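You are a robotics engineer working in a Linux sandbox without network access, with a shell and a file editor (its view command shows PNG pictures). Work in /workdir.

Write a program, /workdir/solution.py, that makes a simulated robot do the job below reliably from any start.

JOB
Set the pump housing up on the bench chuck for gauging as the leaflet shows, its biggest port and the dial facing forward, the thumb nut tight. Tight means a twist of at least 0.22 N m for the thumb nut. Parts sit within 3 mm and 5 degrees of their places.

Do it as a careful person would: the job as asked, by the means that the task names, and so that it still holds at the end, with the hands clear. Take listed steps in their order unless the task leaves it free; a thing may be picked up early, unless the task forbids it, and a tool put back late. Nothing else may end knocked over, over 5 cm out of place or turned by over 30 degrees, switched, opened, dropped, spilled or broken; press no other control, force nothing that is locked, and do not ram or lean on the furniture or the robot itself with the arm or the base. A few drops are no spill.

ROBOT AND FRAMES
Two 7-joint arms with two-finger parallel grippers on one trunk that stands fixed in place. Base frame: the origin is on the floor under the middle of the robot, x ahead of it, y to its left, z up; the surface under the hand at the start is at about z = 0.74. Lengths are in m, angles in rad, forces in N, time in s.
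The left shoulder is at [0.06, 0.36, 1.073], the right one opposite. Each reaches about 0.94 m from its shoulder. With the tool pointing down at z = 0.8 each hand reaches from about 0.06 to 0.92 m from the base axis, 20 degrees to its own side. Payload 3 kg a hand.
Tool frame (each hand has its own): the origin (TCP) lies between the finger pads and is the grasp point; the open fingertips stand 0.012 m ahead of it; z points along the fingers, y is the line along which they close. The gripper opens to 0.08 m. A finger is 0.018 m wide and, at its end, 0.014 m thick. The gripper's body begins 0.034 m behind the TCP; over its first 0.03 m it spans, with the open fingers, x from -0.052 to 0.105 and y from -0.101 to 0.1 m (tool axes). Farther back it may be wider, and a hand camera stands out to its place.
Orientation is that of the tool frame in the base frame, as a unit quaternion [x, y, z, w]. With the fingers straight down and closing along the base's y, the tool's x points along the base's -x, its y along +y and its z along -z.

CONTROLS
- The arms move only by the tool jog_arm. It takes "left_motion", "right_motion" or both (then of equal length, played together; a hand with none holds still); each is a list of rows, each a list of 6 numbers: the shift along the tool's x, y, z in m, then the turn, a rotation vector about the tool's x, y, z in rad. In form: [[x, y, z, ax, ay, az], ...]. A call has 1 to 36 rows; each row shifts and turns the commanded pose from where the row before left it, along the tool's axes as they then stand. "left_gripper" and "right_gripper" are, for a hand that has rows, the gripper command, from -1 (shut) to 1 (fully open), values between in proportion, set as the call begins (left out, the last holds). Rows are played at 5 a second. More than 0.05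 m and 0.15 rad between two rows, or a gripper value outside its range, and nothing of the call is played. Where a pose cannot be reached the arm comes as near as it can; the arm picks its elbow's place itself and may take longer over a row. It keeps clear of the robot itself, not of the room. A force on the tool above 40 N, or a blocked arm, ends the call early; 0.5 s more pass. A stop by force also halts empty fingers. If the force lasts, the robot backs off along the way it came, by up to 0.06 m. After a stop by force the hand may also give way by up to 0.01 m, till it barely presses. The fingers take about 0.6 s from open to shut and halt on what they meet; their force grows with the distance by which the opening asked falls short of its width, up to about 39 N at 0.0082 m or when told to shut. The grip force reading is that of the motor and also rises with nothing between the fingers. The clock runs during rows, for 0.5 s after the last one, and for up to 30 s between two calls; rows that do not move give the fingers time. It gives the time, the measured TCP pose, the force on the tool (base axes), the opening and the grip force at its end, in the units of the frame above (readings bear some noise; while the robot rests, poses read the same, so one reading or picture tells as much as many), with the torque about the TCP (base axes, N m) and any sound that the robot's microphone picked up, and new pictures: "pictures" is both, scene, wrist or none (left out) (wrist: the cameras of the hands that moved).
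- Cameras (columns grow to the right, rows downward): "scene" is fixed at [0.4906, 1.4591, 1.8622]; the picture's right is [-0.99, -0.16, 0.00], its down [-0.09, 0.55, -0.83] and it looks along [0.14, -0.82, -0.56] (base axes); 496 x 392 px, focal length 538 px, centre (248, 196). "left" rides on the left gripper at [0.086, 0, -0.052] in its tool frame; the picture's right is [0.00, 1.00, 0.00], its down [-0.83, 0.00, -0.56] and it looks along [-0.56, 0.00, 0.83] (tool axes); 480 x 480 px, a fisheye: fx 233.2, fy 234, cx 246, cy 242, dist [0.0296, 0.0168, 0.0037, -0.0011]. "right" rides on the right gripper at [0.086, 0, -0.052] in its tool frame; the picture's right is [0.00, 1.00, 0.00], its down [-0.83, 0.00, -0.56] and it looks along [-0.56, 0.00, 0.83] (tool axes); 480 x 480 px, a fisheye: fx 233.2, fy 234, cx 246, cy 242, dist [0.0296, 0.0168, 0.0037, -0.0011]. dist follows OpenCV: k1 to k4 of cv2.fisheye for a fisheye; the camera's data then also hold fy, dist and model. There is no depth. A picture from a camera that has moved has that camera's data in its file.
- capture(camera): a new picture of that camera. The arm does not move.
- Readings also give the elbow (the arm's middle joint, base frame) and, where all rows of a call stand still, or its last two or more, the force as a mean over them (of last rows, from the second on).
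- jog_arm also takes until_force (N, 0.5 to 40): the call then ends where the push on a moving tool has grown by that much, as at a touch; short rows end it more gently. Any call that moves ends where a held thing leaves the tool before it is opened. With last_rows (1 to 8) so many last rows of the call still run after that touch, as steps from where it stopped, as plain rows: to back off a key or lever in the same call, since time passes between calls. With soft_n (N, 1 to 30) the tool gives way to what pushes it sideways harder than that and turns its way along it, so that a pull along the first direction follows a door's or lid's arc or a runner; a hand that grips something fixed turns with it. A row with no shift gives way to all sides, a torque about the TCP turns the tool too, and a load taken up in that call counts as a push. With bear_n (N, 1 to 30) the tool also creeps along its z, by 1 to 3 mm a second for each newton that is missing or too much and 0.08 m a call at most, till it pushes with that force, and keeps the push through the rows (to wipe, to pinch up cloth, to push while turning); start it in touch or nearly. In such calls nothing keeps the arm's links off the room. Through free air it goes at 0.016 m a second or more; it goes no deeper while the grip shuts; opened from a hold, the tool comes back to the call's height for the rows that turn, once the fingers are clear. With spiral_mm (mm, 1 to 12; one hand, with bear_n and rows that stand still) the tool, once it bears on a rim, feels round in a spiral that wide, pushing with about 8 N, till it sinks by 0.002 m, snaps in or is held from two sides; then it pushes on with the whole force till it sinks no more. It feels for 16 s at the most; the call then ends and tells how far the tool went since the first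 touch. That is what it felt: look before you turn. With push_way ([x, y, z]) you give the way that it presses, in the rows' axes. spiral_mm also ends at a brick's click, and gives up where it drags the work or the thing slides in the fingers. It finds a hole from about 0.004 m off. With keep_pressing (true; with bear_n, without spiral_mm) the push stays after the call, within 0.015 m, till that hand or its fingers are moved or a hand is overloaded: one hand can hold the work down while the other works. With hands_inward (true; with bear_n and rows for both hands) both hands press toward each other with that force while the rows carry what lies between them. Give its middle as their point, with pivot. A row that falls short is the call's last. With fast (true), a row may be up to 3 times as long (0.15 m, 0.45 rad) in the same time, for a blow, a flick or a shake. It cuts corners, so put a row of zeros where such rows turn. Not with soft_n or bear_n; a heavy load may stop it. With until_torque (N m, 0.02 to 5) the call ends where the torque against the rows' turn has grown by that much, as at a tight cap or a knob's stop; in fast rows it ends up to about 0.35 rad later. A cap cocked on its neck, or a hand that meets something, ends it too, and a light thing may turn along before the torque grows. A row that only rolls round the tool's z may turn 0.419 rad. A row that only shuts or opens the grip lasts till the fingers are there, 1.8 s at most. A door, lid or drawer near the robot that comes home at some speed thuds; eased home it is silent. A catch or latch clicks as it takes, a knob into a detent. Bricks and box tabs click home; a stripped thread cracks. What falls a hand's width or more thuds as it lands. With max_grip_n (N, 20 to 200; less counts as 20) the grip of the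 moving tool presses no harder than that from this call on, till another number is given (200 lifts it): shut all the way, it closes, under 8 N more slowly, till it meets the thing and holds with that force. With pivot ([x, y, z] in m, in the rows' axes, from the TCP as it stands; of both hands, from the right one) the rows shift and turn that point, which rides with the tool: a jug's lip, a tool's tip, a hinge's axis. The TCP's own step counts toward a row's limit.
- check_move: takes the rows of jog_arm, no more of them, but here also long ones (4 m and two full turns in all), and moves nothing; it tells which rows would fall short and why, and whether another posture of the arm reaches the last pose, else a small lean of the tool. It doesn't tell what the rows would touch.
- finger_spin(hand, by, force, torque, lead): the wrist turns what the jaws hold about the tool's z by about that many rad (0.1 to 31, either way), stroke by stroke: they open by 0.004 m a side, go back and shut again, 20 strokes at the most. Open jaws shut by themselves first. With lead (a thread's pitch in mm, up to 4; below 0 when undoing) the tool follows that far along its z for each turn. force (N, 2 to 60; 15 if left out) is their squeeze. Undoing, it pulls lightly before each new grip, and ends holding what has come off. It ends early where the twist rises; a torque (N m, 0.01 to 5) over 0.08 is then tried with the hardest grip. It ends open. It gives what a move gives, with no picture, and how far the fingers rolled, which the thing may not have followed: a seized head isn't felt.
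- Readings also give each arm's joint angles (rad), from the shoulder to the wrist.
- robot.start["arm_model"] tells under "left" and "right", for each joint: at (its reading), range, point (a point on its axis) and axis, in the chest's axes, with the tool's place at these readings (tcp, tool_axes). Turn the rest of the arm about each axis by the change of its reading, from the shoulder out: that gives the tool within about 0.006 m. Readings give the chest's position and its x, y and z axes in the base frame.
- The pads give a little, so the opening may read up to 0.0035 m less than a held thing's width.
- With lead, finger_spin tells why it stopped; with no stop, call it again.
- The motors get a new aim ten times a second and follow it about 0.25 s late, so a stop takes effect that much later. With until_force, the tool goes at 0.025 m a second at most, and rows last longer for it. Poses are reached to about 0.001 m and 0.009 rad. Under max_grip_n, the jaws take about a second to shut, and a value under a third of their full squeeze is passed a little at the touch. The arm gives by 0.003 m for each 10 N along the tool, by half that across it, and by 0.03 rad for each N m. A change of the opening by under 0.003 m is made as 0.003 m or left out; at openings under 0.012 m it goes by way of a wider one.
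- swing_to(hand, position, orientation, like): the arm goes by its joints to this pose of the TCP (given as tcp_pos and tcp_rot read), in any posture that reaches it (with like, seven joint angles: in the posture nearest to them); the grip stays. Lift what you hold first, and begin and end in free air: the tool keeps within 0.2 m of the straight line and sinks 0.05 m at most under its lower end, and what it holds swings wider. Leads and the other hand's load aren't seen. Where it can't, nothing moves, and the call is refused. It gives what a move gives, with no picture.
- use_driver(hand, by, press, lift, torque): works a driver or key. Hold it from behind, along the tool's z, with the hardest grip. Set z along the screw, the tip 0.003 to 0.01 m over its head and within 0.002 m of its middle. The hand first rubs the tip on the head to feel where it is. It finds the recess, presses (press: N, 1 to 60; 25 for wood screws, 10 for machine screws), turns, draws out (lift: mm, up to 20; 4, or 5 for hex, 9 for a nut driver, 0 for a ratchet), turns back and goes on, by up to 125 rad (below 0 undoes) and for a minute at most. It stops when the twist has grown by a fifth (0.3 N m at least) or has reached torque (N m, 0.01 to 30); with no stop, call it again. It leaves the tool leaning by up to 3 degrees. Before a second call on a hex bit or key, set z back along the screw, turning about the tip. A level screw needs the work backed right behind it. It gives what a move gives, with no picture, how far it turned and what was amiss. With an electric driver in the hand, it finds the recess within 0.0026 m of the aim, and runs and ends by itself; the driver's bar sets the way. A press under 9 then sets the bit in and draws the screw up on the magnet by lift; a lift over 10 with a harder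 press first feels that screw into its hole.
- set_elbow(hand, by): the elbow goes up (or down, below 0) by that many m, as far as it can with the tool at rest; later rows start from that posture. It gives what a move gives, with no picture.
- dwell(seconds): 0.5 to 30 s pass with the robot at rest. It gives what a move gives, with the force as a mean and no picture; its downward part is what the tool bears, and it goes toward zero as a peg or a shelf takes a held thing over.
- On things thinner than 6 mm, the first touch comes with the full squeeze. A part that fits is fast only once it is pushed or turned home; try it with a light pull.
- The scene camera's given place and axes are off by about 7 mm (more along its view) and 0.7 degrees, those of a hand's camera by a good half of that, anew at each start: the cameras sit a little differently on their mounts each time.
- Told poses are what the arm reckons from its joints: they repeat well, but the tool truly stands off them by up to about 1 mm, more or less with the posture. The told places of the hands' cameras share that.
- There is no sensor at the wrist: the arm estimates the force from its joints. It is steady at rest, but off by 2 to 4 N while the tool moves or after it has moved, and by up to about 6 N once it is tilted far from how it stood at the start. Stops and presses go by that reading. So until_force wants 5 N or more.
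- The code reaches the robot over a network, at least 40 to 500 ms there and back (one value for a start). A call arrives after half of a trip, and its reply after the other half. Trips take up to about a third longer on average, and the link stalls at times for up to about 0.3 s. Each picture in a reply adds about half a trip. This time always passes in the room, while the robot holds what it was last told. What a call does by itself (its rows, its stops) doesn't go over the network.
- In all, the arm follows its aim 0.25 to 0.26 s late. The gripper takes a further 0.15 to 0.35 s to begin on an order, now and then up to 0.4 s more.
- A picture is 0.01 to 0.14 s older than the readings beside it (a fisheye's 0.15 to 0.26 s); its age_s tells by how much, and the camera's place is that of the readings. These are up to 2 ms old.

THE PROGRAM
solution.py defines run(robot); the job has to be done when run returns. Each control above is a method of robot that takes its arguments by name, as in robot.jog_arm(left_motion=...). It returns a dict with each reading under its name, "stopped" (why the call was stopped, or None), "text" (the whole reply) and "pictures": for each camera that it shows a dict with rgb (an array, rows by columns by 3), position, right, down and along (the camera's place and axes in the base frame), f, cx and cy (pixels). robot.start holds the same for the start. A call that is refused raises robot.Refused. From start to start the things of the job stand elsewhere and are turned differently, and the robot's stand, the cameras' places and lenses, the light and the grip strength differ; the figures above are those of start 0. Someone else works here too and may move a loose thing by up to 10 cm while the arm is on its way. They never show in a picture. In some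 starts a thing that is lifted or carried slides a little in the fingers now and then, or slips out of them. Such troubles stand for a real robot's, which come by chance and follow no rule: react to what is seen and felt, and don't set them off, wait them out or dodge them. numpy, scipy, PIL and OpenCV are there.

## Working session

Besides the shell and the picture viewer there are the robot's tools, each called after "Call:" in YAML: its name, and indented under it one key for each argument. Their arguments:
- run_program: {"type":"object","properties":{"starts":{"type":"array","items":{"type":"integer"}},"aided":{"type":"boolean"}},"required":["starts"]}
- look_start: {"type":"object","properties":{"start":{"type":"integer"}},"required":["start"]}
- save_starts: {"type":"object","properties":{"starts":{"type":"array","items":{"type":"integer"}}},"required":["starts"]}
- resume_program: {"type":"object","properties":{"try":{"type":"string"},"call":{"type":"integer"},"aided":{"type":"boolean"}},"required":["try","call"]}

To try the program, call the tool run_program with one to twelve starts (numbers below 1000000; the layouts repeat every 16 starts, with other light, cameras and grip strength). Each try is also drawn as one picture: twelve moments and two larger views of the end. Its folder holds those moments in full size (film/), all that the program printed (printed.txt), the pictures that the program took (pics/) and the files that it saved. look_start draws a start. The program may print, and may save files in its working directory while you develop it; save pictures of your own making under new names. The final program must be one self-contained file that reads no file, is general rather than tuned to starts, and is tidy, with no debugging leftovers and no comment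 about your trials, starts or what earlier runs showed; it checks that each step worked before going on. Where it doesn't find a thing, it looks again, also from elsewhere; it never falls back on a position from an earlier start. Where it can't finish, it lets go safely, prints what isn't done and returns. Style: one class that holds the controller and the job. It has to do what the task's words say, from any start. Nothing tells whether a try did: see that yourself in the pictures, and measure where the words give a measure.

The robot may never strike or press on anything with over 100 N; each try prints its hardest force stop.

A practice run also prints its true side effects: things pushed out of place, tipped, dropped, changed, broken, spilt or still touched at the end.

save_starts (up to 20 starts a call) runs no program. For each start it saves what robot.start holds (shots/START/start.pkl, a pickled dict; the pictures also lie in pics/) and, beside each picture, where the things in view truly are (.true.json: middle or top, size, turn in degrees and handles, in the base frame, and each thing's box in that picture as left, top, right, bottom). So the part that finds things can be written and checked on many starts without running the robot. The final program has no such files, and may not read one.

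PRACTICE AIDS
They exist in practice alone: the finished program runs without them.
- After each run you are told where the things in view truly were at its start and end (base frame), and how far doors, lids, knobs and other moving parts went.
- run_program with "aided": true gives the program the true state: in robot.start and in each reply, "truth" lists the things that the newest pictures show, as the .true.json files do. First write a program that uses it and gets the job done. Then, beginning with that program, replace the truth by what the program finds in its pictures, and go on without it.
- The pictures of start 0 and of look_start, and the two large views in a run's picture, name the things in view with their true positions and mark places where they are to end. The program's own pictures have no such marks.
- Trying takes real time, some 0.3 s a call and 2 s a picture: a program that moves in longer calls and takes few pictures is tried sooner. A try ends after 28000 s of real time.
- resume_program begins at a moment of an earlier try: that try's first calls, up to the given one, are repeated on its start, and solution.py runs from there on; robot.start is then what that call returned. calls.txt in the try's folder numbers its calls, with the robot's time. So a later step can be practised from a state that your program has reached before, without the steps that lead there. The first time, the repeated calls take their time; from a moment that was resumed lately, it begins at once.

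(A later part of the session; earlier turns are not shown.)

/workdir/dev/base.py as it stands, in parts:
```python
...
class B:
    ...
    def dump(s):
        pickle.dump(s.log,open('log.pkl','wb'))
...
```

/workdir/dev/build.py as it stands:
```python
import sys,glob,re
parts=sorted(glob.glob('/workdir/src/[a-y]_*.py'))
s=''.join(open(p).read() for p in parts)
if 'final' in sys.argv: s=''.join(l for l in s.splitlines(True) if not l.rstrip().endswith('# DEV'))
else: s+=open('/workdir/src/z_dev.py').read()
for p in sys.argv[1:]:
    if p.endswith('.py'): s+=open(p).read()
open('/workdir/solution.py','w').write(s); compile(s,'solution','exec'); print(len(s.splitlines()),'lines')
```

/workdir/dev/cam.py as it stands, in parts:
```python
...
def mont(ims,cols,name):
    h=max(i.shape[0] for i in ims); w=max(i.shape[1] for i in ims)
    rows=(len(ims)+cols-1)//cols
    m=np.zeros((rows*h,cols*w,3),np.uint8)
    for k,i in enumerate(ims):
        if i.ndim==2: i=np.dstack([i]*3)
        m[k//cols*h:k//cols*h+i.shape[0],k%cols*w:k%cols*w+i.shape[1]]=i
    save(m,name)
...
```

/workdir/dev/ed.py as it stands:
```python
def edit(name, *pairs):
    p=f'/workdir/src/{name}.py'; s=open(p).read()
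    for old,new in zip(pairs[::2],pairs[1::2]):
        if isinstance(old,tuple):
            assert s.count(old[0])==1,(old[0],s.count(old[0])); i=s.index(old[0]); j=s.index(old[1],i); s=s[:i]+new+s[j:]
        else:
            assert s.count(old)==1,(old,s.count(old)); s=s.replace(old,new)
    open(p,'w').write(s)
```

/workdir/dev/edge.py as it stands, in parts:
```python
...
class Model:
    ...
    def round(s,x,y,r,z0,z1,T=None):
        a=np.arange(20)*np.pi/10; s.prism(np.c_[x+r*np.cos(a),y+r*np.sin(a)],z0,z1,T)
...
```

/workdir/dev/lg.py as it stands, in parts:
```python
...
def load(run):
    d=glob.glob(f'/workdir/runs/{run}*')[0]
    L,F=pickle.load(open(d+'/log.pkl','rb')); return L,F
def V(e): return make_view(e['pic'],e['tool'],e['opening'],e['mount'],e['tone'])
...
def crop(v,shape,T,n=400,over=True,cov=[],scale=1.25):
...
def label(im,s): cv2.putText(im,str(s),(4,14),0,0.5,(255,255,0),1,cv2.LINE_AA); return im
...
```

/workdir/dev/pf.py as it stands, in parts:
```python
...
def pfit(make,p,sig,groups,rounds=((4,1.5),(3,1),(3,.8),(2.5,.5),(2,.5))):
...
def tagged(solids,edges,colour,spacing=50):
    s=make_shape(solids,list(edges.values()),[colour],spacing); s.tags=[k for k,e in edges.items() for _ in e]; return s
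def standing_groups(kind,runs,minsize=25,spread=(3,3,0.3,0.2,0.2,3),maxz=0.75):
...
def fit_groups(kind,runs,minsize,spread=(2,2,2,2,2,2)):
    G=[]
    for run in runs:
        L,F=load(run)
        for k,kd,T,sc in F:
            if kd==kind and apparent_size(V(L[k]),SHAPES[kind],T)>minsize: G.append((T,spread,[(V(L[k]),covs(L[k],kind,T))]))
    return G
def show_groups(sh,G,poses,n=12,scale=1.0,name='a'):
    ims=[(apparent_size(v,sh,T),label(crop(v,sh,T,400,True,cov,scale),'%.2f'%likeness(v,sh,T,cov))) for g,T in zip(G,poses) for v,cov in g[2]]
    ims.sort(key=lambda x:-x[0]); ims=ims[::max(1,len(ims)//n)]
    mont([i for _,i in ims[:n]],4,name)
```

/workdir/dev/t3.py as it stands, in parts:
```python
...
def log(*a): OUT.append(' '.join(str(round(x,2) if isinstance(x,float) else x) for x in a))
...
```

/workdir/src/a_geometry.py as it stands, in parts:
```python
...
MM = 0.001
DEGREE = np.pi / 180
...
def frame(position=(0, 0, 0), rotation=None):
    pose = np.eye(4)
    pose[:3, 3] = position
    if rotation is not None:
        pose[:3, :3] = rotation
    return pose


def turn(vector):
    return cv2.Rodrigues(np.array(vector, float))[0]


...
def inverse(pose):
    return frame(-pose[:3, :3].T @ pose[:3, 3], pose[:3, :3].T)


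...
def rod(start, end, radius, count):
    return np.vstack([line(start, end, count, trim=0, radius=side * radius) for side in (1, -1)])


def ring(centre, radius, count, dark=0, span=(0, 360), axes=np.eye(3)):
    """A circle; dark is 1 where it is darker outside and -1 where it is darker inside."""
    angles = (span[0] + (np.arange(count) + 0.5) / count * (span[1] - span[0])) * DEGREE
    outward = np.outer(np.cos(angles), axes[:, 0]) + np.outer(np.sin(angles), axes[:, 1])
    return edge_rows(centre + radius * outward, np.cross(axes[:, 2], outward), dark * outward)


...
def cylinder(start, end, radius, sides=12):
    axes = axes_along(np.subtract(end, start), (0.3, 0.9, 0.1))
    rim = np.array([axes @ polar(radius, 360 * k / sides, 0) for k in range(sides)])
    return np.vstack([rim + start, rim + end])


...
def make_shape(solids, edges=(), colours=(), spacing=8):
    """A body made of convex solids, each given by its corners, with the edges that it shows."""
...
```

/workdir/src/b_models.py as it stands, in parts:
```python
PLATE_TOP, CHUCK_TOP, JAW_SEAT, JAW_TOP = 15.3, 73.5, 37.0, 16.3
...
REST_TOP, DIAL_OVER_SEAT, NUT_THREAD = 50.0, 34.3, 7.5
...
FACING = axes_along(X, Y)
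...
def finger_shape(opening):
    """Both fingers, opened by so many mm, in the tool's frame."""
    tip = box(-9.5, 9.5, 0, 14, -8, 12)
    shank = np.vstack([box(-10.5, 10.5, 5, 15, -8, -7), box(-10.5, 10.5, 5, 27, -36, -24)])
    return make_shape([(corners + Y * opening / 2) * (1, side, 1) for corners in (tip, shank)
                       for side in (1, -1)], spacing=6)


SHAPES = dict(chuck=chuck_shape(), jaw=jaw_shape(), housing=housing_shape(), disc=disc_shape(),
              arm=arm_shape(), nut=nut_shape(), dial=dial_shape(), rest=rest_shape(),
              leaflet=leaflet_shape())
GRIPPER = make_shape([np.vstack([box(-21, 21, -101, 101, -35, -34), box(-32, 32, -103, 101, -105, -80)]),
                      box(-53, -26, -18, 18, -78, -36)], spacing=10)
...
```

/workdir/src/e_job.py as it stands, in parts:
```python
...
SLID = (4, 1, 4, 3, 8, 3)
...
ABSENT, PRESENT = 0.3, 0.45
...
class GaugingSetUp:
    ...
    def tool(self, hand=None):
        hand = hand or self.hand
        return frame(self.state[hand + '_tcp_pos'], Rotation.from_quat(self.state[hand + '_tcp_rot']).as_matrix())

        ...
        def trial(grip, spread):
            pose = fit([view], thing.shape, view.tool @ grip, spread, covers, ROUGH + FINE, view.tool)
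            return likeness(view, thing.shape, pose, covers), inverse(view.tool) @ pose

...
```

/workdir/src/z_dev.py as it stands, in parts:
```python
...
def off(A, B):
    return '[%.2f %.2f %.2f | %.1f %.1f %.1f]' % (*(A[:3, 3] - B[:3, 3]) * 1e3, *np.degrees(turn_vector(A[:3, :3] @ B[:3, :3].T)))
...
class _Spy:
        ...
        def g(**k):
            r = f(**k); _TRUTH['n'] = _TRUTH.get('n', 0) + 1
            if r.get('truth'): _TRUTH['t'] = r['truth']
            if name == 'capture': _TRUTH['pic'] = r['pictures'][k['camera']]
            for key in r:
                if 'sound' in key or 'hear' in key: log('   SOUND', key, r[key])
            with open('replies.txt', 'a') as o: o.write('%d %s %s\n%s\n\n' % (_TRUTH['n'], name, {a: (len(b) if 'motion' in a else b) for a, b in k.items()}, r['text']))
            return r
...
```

```bash
cd /workdir/dev; grep -v "view\|leads" ../runs/014_start7/log.txt | cut -c1-150 | tail -36; python3 - <<'E'
from pf import *
S=pickle.load(open('../runs/014_start7/shots.pkl','rb'))
ims=[label(crop(V(s),SHAPES[s['kind']],s['pose'],380,True,[(GRIPPER,s['holder']),(finger_shape(round(s['width'])),s['holder'])],scale=1.0),i) for i,s in enumerate(S) if s['kind']=='dial' or i>=20]
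mont(ims,5,'a')
E
```

```text
  found jaw 0.85 (665.4 232.3 739.4 yaw 114.5 up[-0.1 0.0 1.00]) truth [0.663, 0.238, 0.754] yaw -65.0 tilt 0 d [-0.5  0.6 -0.5]
  judge jaw False [-113.03 180.53 -73.05 | 0.0 -0.1 -125.6] truth [0.663, 0.238, 0.754] yaw -65.0 tilt 0 d [-0.5  0.6 -0.5]
  found nut 0.78 (567.9 -311.8 739.2 yaw 0.0 up[-0.0 0.0 1.00]) truth [0.568, -0.311, 0.754] yaw -73.0 tilt 0 d [-0.1 -0.8 -0.7]
 approach 0.5 (840.0 -254.4 823.7 yaw -34.1 up[-0.1 0.1 1.00]) truth [0.839, -0.254, 0.802] yaw -124.0 tilt 0 d [ 0.7 -0.2 -0.5]
 gripped 56.2 23.6 [-0.76 -0.04 0.70 | 0.1 0.4 0.3]
   slid 0.26 -> 0.39 [-3.48 0.26 0.81 | 0.0 -3.3 0.3]
  held 0.39 [0.00 0.00 0.00 | 0.0 0.0 0.0] 56.2
shown dial 228.6
  held 0.42 [-0.04 0.17 0.10 | -0.2 -0.1 -0.1] 56.2
    base rest 0.85 [-1.44 1.12 0.07 | 0.0 -0.0 0.6]
  hover [0.49 -1.92 6.75 | -0.1 0.6 -0.0]
  held 0.44 [-0.05 0.11 0.04 | 0.0 -0.3 -0.0] 56.2
    base rest 0.83 [-1.69 1.27 0.10 | 0.0 -0.0 0.5]
  hover [0.25 -0.50 0.36 | 0.4 -0.1 -0.1]
  down [-0.07 0.25 42.75 | -0.0 0.1 -0.2] [0.2, 1.3, 1.1]
  press {} [-0.06 0.44 42.75 | -0.2 0.0 -0.2] [-1.4, 1.1, 8.4]
  press {'spiral_mm': 4} [-1.11 -3.41 41.25 | 0.3 -0.4 -0.1] [0.3, 4.6, 7.5]
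  press {} [-1.50 -3.43 41.04 | 0.2 -0.5 -0.3] [0.1, 3.8, 8.8]
   slid 0.38 -> 0.45 [1.31 0.07 -3.46 | -0.4 6.9 -0.4]
  held 0.45 [0.00 0.00 0.00 | 0.0 0.0 0.0] 56.2
    base rest 0.84 [-0.86 0.74 0.13 | -0.0 -0.0 0.5]
  hover [0.99 -0.76 10.85 | -4.4 -5.6 0.1]
  held 0.46 [-0.04 -0.02 0.07 | 0.1 0.0 0.1] 56.2
    base rest 0.83 [-1.14 1.06 -0.03 | 0.0 -0.0 0.7]
  hover [0.55 -0.54 0.19 | -0.0 -0.3 0.0]
  down [0.04 -0.13 1.40 | 0.2 0.1 0.0] [-0.7, 0.0, 1.6]
  press {} [0.04 0.06 1.40 | -0.0 0.1 0.0] [-2.8, -0.1, 8.3]
 approach 0.84 (711.4 149.1 739.7 yaw 101.3 up[-0.1 0.1 1.00]) truth [0.71, 0.156, 0.754] yaw -79.0 tilt 0 d [ 0.  -0.1 -0.2]
 approach 0.69 (711.4 149.0 740.1 yaw 101.2 up[-0.1 0.2 1.00]) truth [0.71, 0.156, 0.754] yaw -79.0 tilt 0 d [ 0.1 -0.1  0.2]
 gripped 20.9 23.8 [0.18 -0.00 -0.22 | -0.3 0.0 0.2]
  held 0.66 [-0.12 0.23 -0.02 | 0.2 -0.4 0.2] 20.9
shown jaw 379.4
  held 0.6 [-0.16 0.17 -0.05 | 0.2 -0.5 0.2] 20.9
  hover [-2.25 0.45 6.13 | -0.3 0.1 0.3]
  held 0.6 [-0.06 0.10 -0.03 | 0.1 -0.3 0.4] 20.9
  hover [0.02 0.03 0.61 | -0.0 0.1 0.1]
```

View /workdir/pics/a.png

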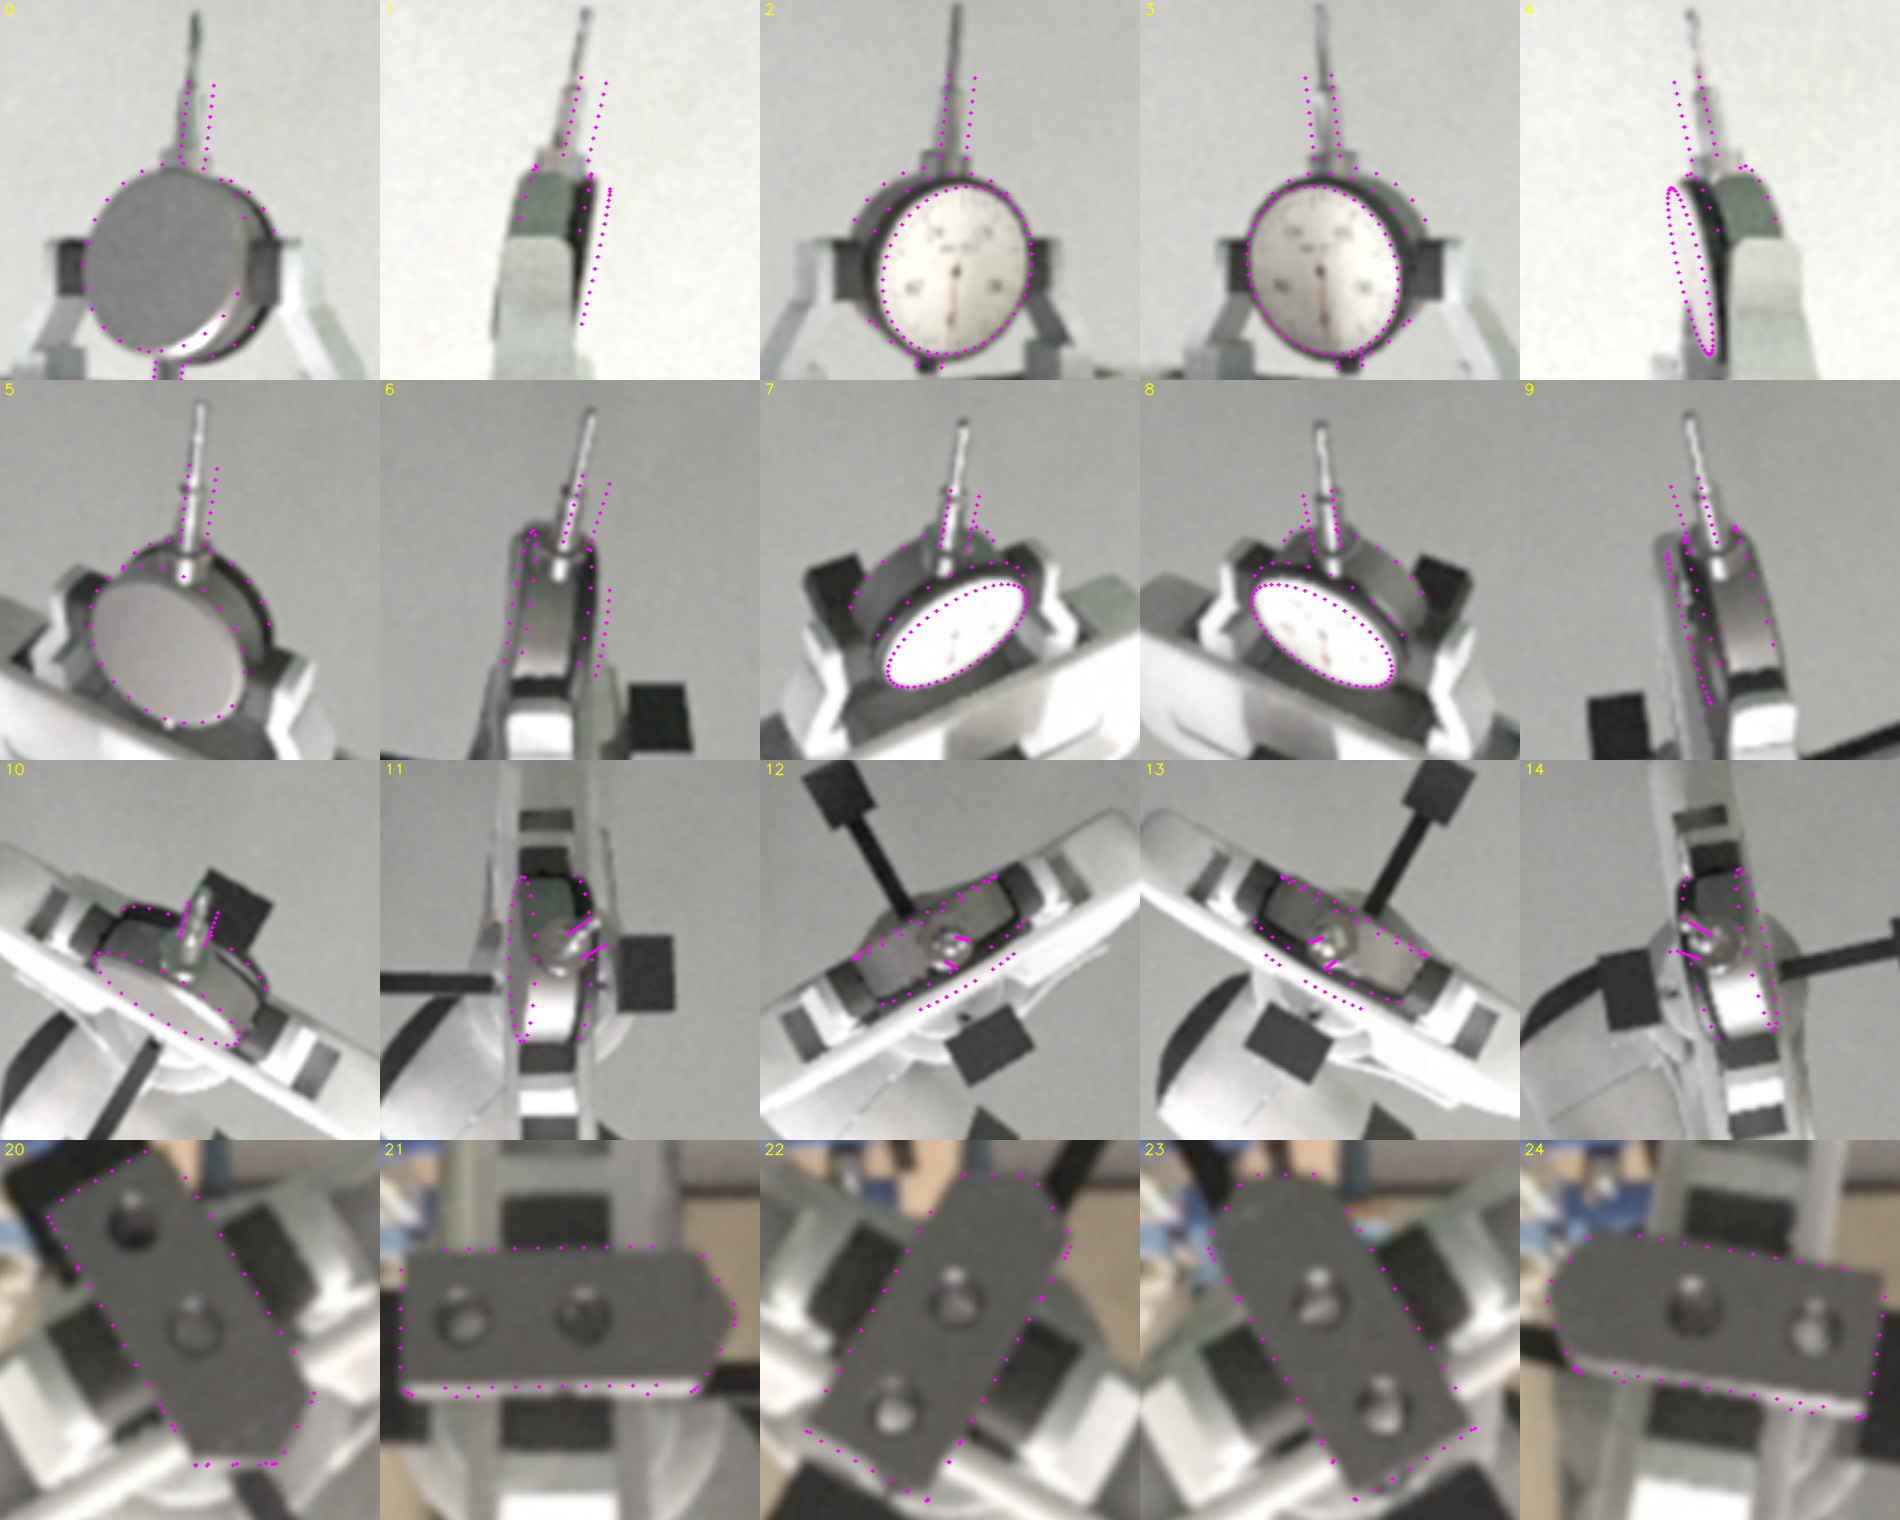

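```bash
cd /workdir/dev; cat > m5.py <<'E'
from pf import *
S=[s for s in pickle.load(open('../runs/014_start7/shots.pkl','rb')) if s['kind']=='dial']
L,F=load('014_start7')
fs=[(k,T) for k,kd,T,sc in F if kd=='dial']
grip0=inverse(S[0]['holder'])@S[0]['pose']
k,T=fs[-1]; grip=inverse(L[k]['tool'])@T
def make(p):
    solids=[cylinder(X*p['xf'],X*p['xb'],p['rb'],20),cylinder(X*p['xb'],X*p['xk'],p['rk'],20),cylinder(Z*p['zs'],Z*p['zc'],3.8,8),cylinder(Z*p['zo'],Z*-20,p['ro'],8),cylinder(Z*-79,Z*-20,1.8,6)]
    E=dict(face=ring(X*p['xf'],p['rf'],48,1,axes=FACING),front=ring(X*(p['xf']+p['dx']),p['rb'],30,axes=FACING),bezel=ring(X*p['xb'],p['rb'],30,axes=FACING),
      seam=ring(X*(p['xb']+0.1),p['rk']+0.05,24,axes=FACING),back=ring(X*(p['xk']),p['rk2'],30,axes=FACING),back2=ring(X*(p['xk2']),p['rk'],30,axes=FACING),
      side=rod(X*-2,X*8,p['rk'],3),
      cap=rod(Z*29.5,Z*(p['zc']-1.5),p['rc'],3),captop=ring(Z*p['zc'],p['rc'],8),collar=rod(Z*-29,Z*(p['zo']+1),p['ro'],2),collarend=ring(Z*p['zo'],p['ro'],10),
      stem=rod(Z*(p['zo']-2),Z*(p['zs']+2),p['rs'],6),stemend=ring(Z*p['zs'],p['rs'],6),plunger=rod(Z*(p['zs']-3),Z*-76,p['rp'],7))
    return tagged(solids,E,'grey')
p=dict(xf=-11.9,rf=25.25,dx=0.3,rb=28.2,xb=-5.6,rk=27,xk=11,rk2=26,xk2=10,zc=34.7,rc=3.85,zo=-34.3,ro=7,zs=-54,rs=3.85,rp=2)
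cov=lambda s:[(GRIPPER,s['holder']),(finger_shape(56),s['holder'])]
R=('012_start7','012_start12','013_start0','014_start7')
G=[(s['holder']@grip,(3,3,3,2,2,2),[(V(s),cov(s))]) for s in S[:10]]
B=standing_groups('dial',R,minsize=45); H=fit_groups('dial',R,120,(2,2,2,3,3,3)); print([len(b[2]) for b in B],len(H))
G+=B+H
sig={k:1.5 for k in p if k not in ('zo',)}
for it in range(3):
    p,ps=pfit(make,p,sig,G,((6,2),(5,2),(4,1.5),(3,1)) if it<2 else ((3,1),(2.5,.5),(2,.5)))
    G=[(T if len(g[2])==1 else g[0],g[1],g[2]) for T,g in zip(ps,G)]
pickle.dump((p,ps),open('dial.pkl','wb'))
show_groups(make(p),G,ps,16,0.9)
E
python3 m5.py
```

```text
[4, 2, 3, 2] 3
{'xf': -11.68, 'rf': 25.1, 'dx': -0.42, 'rb': 26.46, 'xb': -5.11, 'rk': 26.84, 'xk': 11.56, 'rk2': 25.14, 'xk2': 9.73, 'zc': 34.8, 'rc': 3.84, 'ro': 7.22, 'zs': -54.4, 'rs': 1.74, 'rp': 0.75}
   face 817 q 0.86;   front 587 q 0.51;   bezel 247 q 0.58;   seam 210 q 0.62;   back 193 q 0.69;   back2 260 q 0.62;   side 87 q 0.55;   cap 81 q 0.37;   captop 100 q 0.57;   collar 47 q 0.36;   collarend 101 q 0.41;   stemend 39 q 0.34;   plunger 167 q 0.56;
{'xf': -11.87, 'rf': 25.32, 'dx': -0.05, 'rb': 25.39, 'xb': -5.03, 'rk': 26.78, 'xk': 11.44, 'rk2': 25.08, 'xk2': 9.64, 'zc': 34.73, 'rc': 3.81, 'ro': 7.34, 'zs': -54.17, 'rs': 1.67, 'rp': 0.75}
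   face 902 q 0.79;   front 568 q 0.83;   bezel 213 q 0.47;   seam 240 q 0.58;   back 194 q 0.72;   back2 262 q 0.62;   side 87 q 0.52;   cap 81 q 0.44;   captop 100 q 0.56;   collar 49 q 0.33;   collarend 103 q 0.44;   stemend 23 q 0.48;
{'xf': -12.13, 'rf': 25.27, 'dx': 0.01, 'rb': 25.29, 'xb': -5.36, 'rk': 27.01, 'xk': 10.99, 'rk2': 25.08, 'xk2': 9.14, 'zc': 34.43, 'rc': 3.97, 'ro': 7.35, 'zs': -53.92, 'rs': 1.58, 'rp': 0.75}
   face 916 q 0.80;   front 572 q 0.86;   bezel 212 q 0.49;   seam 252 q 0.61;   back 188 q 0.77;   back2 260 q 0.61;   side 87 q 0.56;   cap 81 q 0.46;   captop 100 q 0.61;   collar 49 q 0.36;   collarend 102 q 0.45;   stemend 24 q 0.52;
```

View /workdir/pics/a.png

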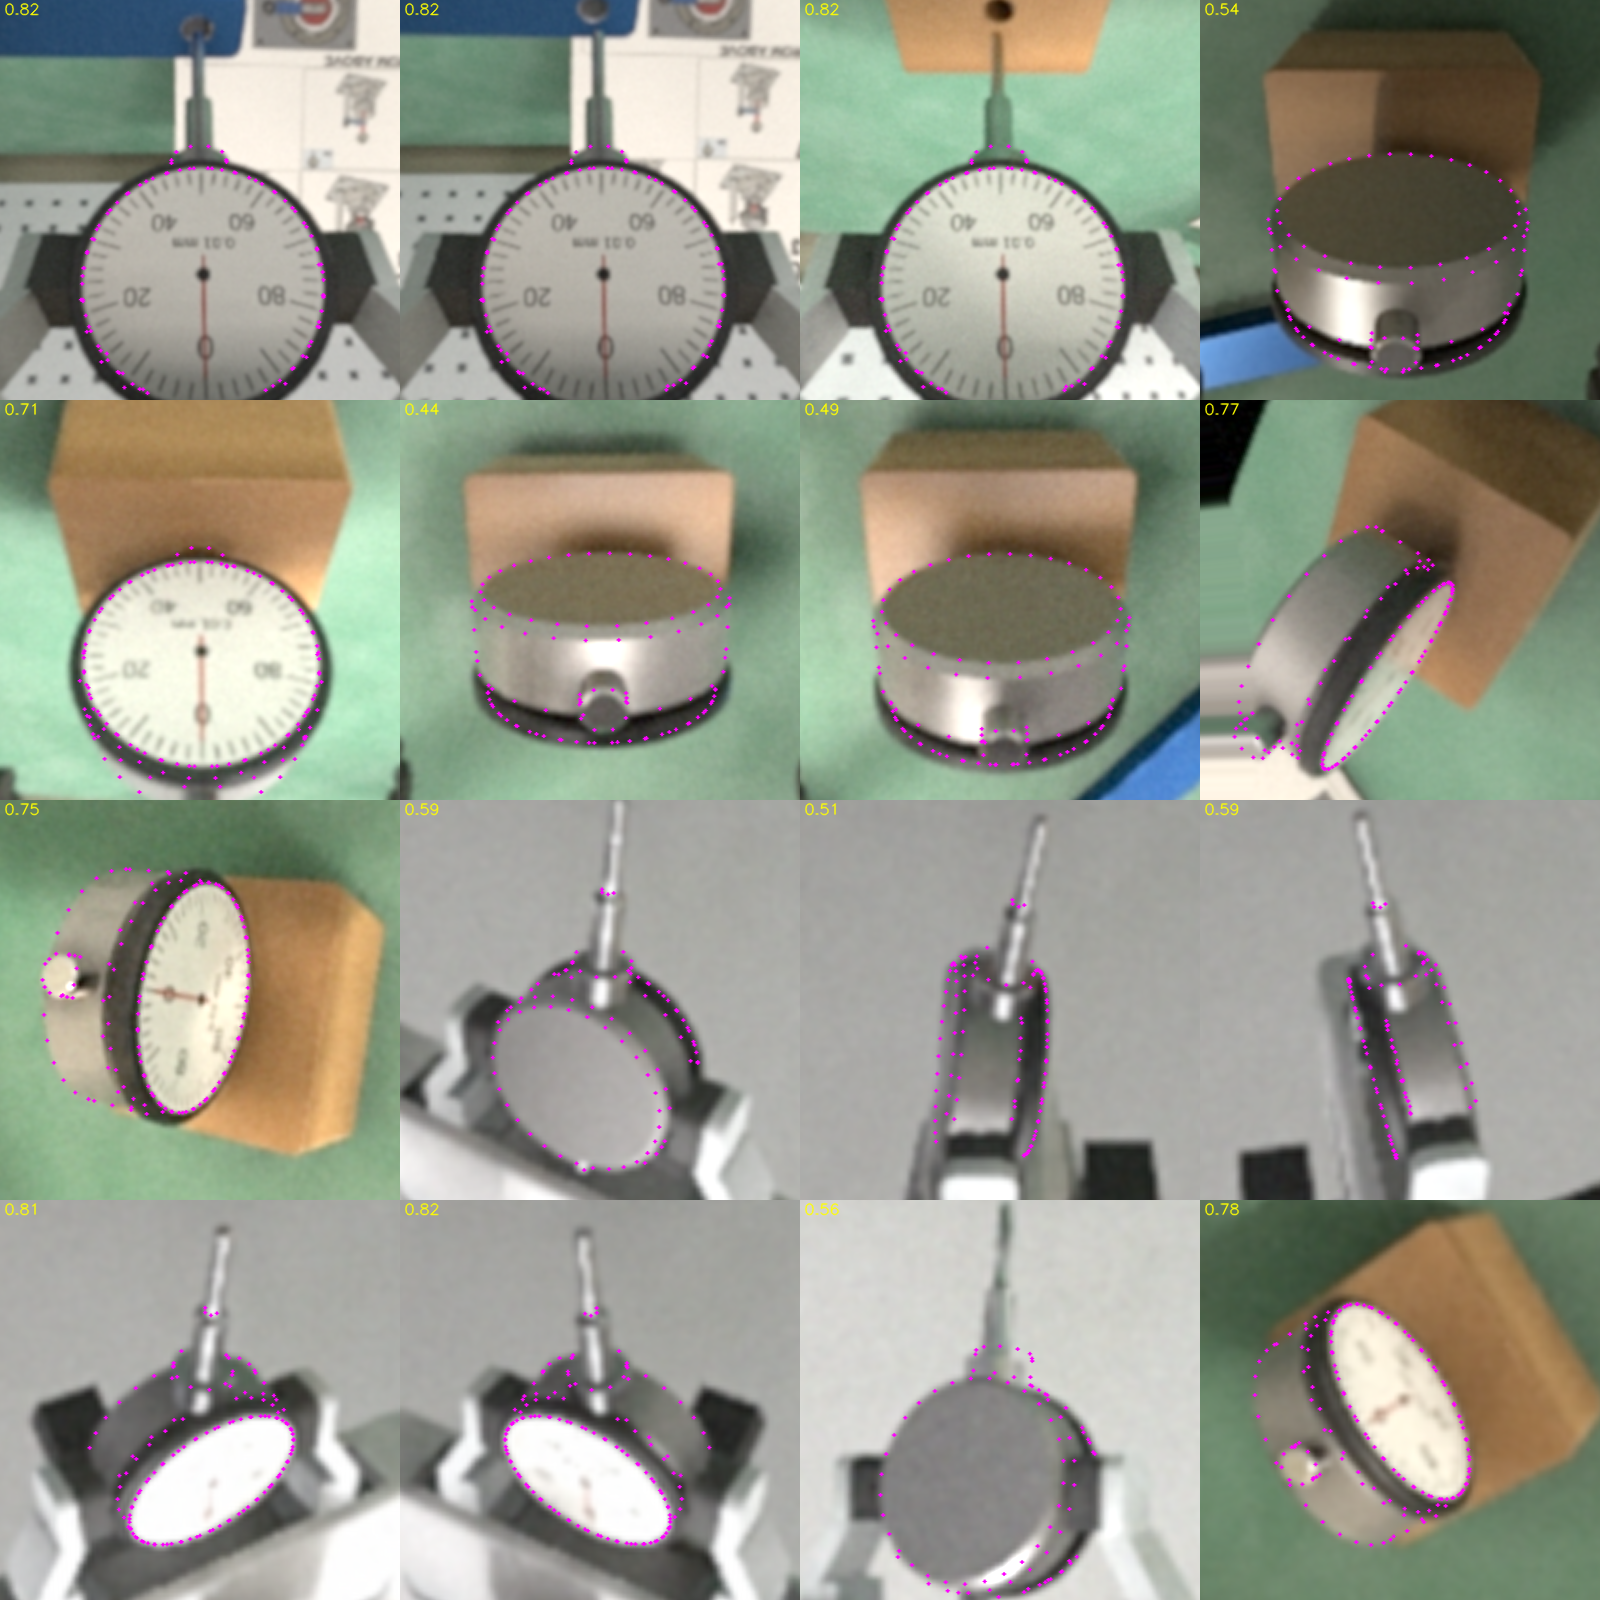

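```bash
cd /workdir/dev; python3 - <<'E'
s=open('m5.py').read()
s=s.replace("p['rb'],30,axes=FACING),bezel","p['rb1'],30,-1,axes=FACING),bezel")
s=s.replace("solids=[cylinder(X*p['xf'],X*p['xb'],p['rb'],20),cylinder(X*p['xb'],X*p['xk'],p['rk'],20)","solids=[np.vstack([cylinder(X*(p['xf']+p['dx']),X*p['xb'],p['rb'],24),cylinder(X*p['xf'],X*p['xb'],26,24)]),np.vstack([cylinder(X*p['xb'],X*p['xk2'],p['rk'],24),cylinder(X*p['xb'],X*p['xk'],p['rk2'],24)])")
s=s.replace("cylinder(Z*p['zs'],Z*p['zc'],3.8,8)","cylinder(Z*p['zs'],Z*p['zc'],3.7,8)")
s=s.replace("p=dict(xf=-11.9,rf=25.25,dx=0.3,rb=28.2,xb=-5.6,rk=27,xk=11,rk2=26,xk2=10,zc=34.7,rc=3.85,zo=-34.3,ro=7,zs=-54,rs=3.85,rp=2)","p=dict(xf=-12,rf=25.25,dx=1,rb=28.2,rb1=28,xb=-5.5,rk=27,xk=11,rk2=25.1,xk2=9.2,zc=34.5,rc=3.95,zo=-34.3,ro=7.3,zs=-54,rs=3.9,rp=2)")
s=s[:s.index("sig={")]+"""
_,ps=pickle.load(open('dial.pkl','rb')); G=[(T if len(g[2])==1 else g[0],g[1],g[2]) for T,g in zip(ps,G)]
sig={k:0.7 for k in p if k not in ('zo','rs','rp')}
for it in range(2):
    p,ps=pfit(make,p,sig,G,((2.5,.7),(2,.5),(2,.5),(2,.5)))
    G=[(T if len(g[2])==1 else g[0],g[1],g[2]) for T,g in zip(ps,G)]
show_groups(make(p),G,ps,12,0.9)
"""
open('m6.py','w').write(s)
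E
python3 m6.py
```

```text
[4, 2, 3, 2] 3
{'xf': -12.12, 'rf': 25.28, 'dx': 0.99, 'rb': 27.2, 'rb1': 28.39, 'xb': -5.46, 'rk': 27.02, 'xk': 10.93, 'rk2': 25.05, 'xk2': 8.99, 'zc': 34.4, 'rc': 3.96, 'ro': 7.4, 'zs': -53.72}
   face 827 q 0.87;   front 522 q 0.47;   bezel 248 q 0.72;   seam 193 q 0.72;   back 269 q 0.74;   back2 299 q 0.63;   side 88 q 0.58;   cap 79 q 0.47;   captop 102 q 0.61;   collar 47 q 0.37;   collarend 101 q 0.48;   stem 159 q 0.67;   stemend 72 q 0.35;   plunger 230 q 0.50;
{'xf': -12.15, 'rf': 25.27, 'dx': 0.96, 'rb': 27.16, 'rb1': 28.38, 'xb': -5.47, 'rk': 27.03, 'xk': 10.93, 'rk2': 25.04, 'xk2': 8.97, 'zc': 34.39, 'rc': 3.96, 'ro': 7.42, 'zs': -53.52}
   face 812 q 0.87;   front 527 q 0.48;   bezel 249 q 0.72;   seam 194 q 0.71;   back 269 q 0.74;   back2 299 q 0.63;   side 88 q 0.58;   cap 79 q 0.47;   captop 102 q 0.60;   collar 47 q 0.37;   collarend 101 q 0.49;   stem 159 q 0.67;   stemend 72 q 0.36;   plunger 230 q 0.49;
```

View /workdir/pics/a.png

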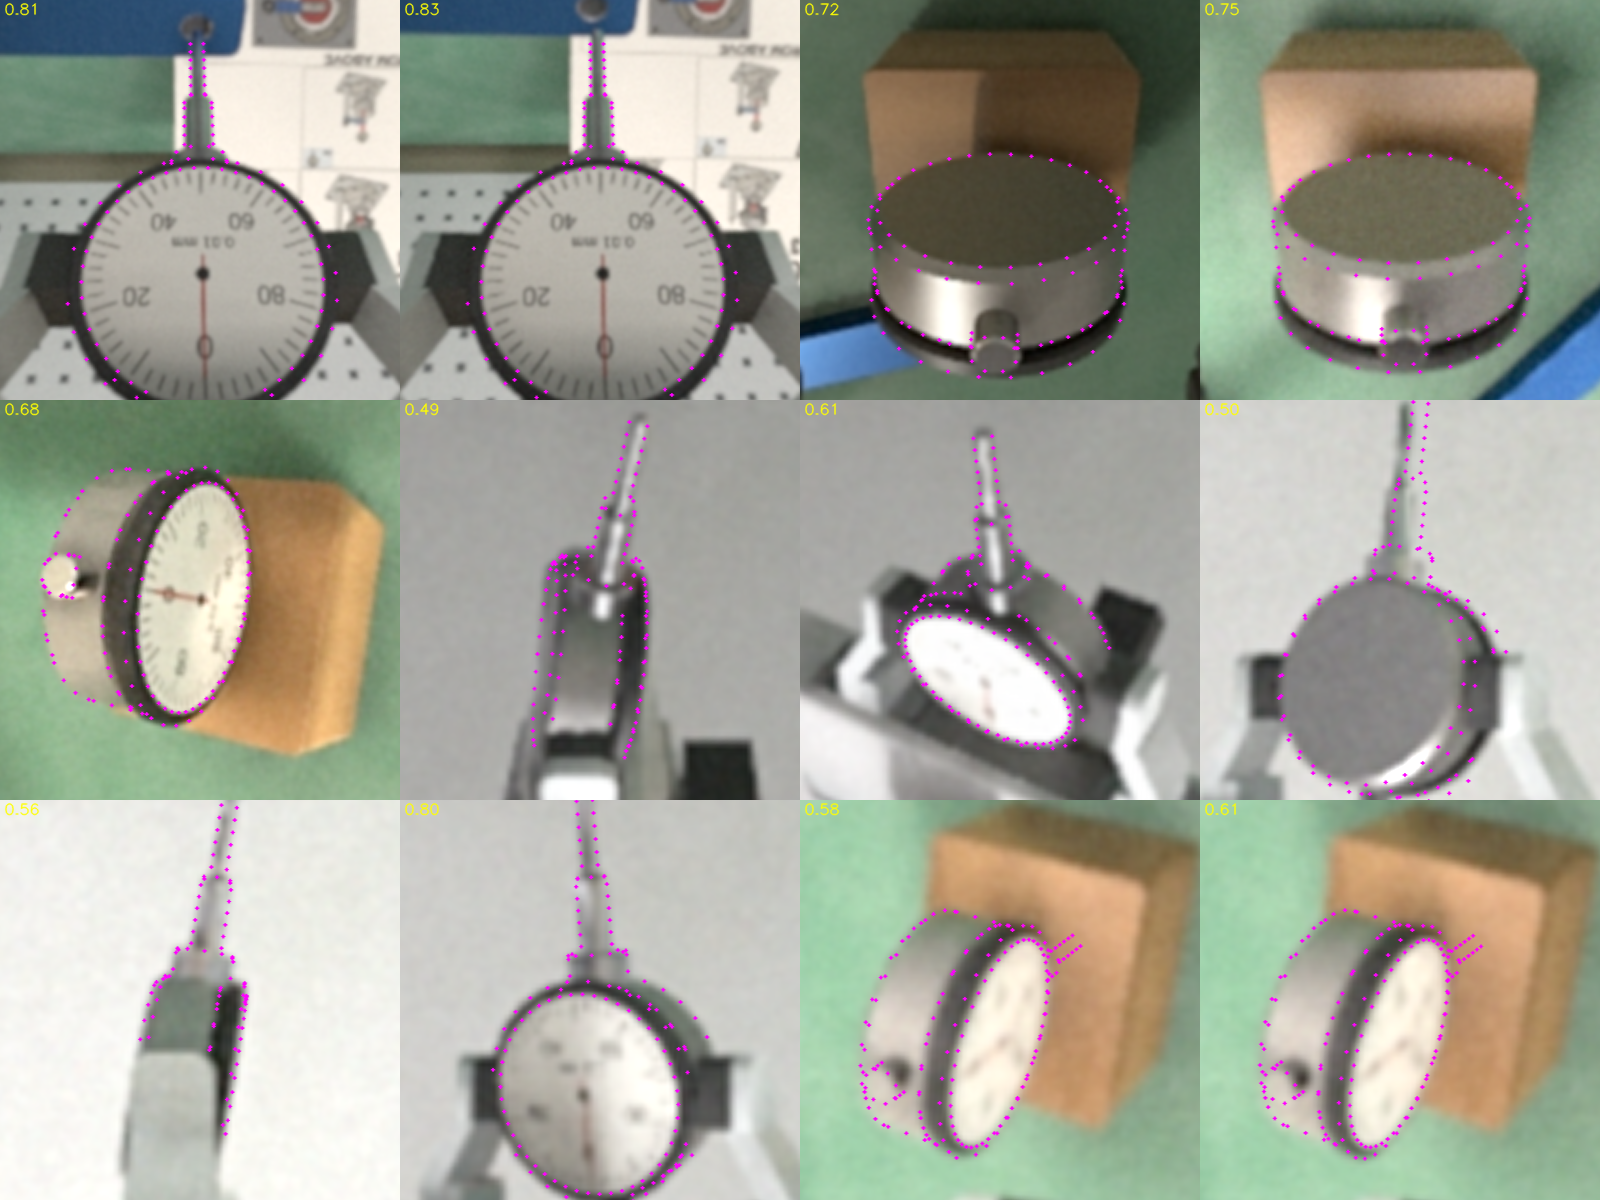

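```bash
cd /workdir/dev; python3 - <<'E'
from ed import edit
edit('b_models',("    return make_shape([cylinder(X * -11.9, X * 11, 27, 20)","def rest_shape"),
'''    solids = [np.vstack([cylinder(X * -12.1, X * -5.5, 26, 20), cylinder(X * -11.2, X * -5.5, 27.8, 20)]),
              np.vstack([cylinder(X * -5.5, X * 9, 27, 20), cylinder(X * -5.5, X * 10.9, 25, 20)]),
              cylinder(Z * -53.6, Z * 34.4, 3.8, 8), cylinder(Z * -DIAL_OVER_SEAT, Z * -20, 7.3, 8),
              cylinder(Z * -79, Z * -20, 1.9, 6)]
    edges = [ring(X * x, radius, count, dark, axes=FACING) for x, radius, count, dark in (
        (-12.1, 25.27, 48, 1), (-11.2, 28.4, 30, -1), (-5.4, 27.1, 30, 0), (9, 27.05, 24, 0), (10.9, 25.05, 30, 0))]
    edges += [rod(X * -2, X * 7, 27.05, 2), ring(Z * 34.4, 3.95, 8), ring(Z * -DIAL_OVER_SEAT, 7.4, 8),
              rod(Z * -36, Z * -52, 3.9, 6), rod(Z * -57, Z * -76, 2, 6)]
    return make_shape(solids, edges, ['grey'], 6)


''',
"    edges += [ring((x, 0, JAW_TOP), 3.7, 14, -1) for x in (-9, 9)]\n","    edges += [ring((x, 0, z), 3.7, 14, -1) for x in (-9, 9) for z in (0, JAW_TOP)]\n")
edit('e_job',("        for enough, drops, tips in (","        if score > ABSENT:\n            if np.max"),
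'''        down = -view.tool[2, :3]
        for enough, shifts, tips in ((np.inf, [0 * X], [0]),
                                     (0.85 * hold.likeness, [-4 * down, 4 * down, 10 * down, -7 * X, 7 * X], range(-20, 21, 10)),
                                     (PRESENT, [0 * X, 8 * down, 16 * down, -14 * X, 14 * X], range(-105, 106, 15))):
            if score < enough:
                slides = [frame(shift * MM, turn(Y * tip * DEGREE)) for shift in shifts for tip in tips]
                other = max((trial(slide @ hold.settled, SLID) for slide in slides), key=lambda entry: entry[0])
                if other[0] > score + 0.07:
                    log('   slid', round(score, 2), '->', round(other[0], 2), off(other[1], hold.settled))  # DEV
                    score, grip = other
''')
E
python3 build.py; time python3 t3.py 0 16 p
```

```text
1649 lines
0 chuck 0.8 (754 19 743 yaw -0) leaflet 0.92 (974 210 740 yaw -12) | jaw l 0.5 | jaw l 1.1 | jaw l 1.8 | hou l 1.0 | dis r 0.6 | arm r 1.2 | nut r 0.4 | dia r 0.9 5s
1 chuck 0.86 (759 19 738 yaw 0) leaflet 0.92 (894 69 740 yaw 0) | jaw l 0.5 | jaw l 1.0 | jaw l 1.6 INDIRECT | hou l 1.1 | dis r 0.6 | arm r 1.3 | nut r 0.9 | dia r 0.9 7s
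2 chuck 0.8 (760 15 742 yaw -0) leaflet 0.92 (943 107 740 yaw 13) | jaw l 0.5 | jaw l 0.9 | jaw l 1.5 | hou l 1.1 | dis r 0.6 | arm r 0.7 | nut r 0.4 | dia r 0.7 5s
3 chuck 0.82 (751 10 740 yaw 0) leaflet 0.91 (921 38 740 yaw 8) | jaw l 0.5 | jaw l 0.6 | jaw l 0.9 | hou l 0.5 | dis r 0.6 | arm r 2.1 | nut r 0.9 | dia r 1.1 5s
4 chuck 0.8 (762 24 741 yaw -0) leaflet 0.88 (961 229 741 yaw -19) | jaw l 0.5 | jaw l 0.7 | jaw l 1.4 | hou l 0.6 | dis r 0.6 | arm r 0.7 | nut r 0.4 | dia r 0.7 4s
5 chuck 0.8 (759 19 742 yaw 0) leaflet 0.87 (979 196 740 yaw 5) | jaw l 0.6 | jaw l 0.8 | jaw l 0.9 | hou l 0.5 | dis r 0.6 | arm r 2.3 | nut r 0.5 | dia r 0.5 4s
6 chuck 0.82 (758 17 737 yaw 0) leaflet 0.91 (860 54 740 yaw 1) | jaw l 0.5 | jaw l 0.9 | jaw l 1.5 | hou l 0.6 | dis r 0.6 | arm r 1.6 | nut r 0.4 | dia r 1.0 5s
7 chuck 0.83 (753 26 742 yaw 0) leaflet 0.88 (905 37 740 yaw 19) | jaw l 0.6 | jaw l 1.1 | jaw l 1.6 INDIRECT | hou l 0.6 | dis r 0.6 | arm r 2.1 | nut r 1.0 | dia r 0.5 6s
8 chuck 0.81 (756 17 739 yaw -0) leaflet 0.92 (992 194 740 yaw -7) | jaw l 0.7 | jaw l 0.9 | jaw l 1.7 | hou l 0.6 | dis l 0.6 | arm r 0.9 | nut r 0.4 | dia r 1.0 5s
9 chuck 0.81 (761 12 737 yaw -0) leaflet 0.89 (975 145 740 yaw -0) | jaw l 0.5 | jaw l 0.7 | jaw l 1.0 | hou l 0.6 | dis r 0.6 | arm r 2.1 | nut r 0.7 | dia r 0.9 5s
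10 chuck 0.78 (762 22 737 yaw 0) leaflet 0.94 (974 113 741 yaw 4) | jaw l 0.5 | jaw l 0.7 | jaw l 0.9 | hou l 0.5 | dis r 0.6 | arm r 0.6 | nut r 0.4 | dia r 2.2 4s
11 chuck 0.81 (764 17 738 yaw -0) leaflet 0.95 (962 156 740 yaw 6) | jaw l 0.5 | jaw l 0.6 | jaw l 1.6 INDIRECT | hou l 0.6 | dis r 0.6 | arm r 1.2 | nut r 0.5 | dia r 1.6 6s
12 chuck 0.83 (764 11 733 yaw -0) leaflet 0.87 (902 214 740 yaw -2) | jaw l 0.8 | jaw l 0.9 | jaw l 2.2 INDIRECT | hou l 0.6 | dis r 0.6 | arm r 0.6 | nut r 0.7 | dia r 1.0 5s
13 chuck 0.81 (763 17 736 yaw -1) leaflet 0.94 (932 226 740 yaw -13) | jaw l 0.6 | jaw l 0.6 | jaw l 1.3 | hou l 0.6 | dis r 0.6 | arm r 2.1 | nut r 0.4 | dia r 0.6 5s
14 chuck 0.79 (758 18 740 yaw -1) leaflet 0.92 (967 158 740 yaw 2) | jaw l 0.6 | jaw l 1.1 | jaw l 2.2 | hou l 0.6 | dis r 0.6 | arm r 0.6 | nut r 0.4 | dia r 1.1 5s
15 chuck 0.77 (758 21 739 yaw 0) leaflet 0.92 (955 91 740 yaw -17) | jaw l 1.1 | jaw l 1.6 | jaw l 1.4 INDIRECT | hou l 0.7 | dis r 0.6 | arm r 2.2 | nut r 0.6 | dia r 0.5 6s
real	1m24.998s
user	1m54.591s
sys	0m0.692s
```

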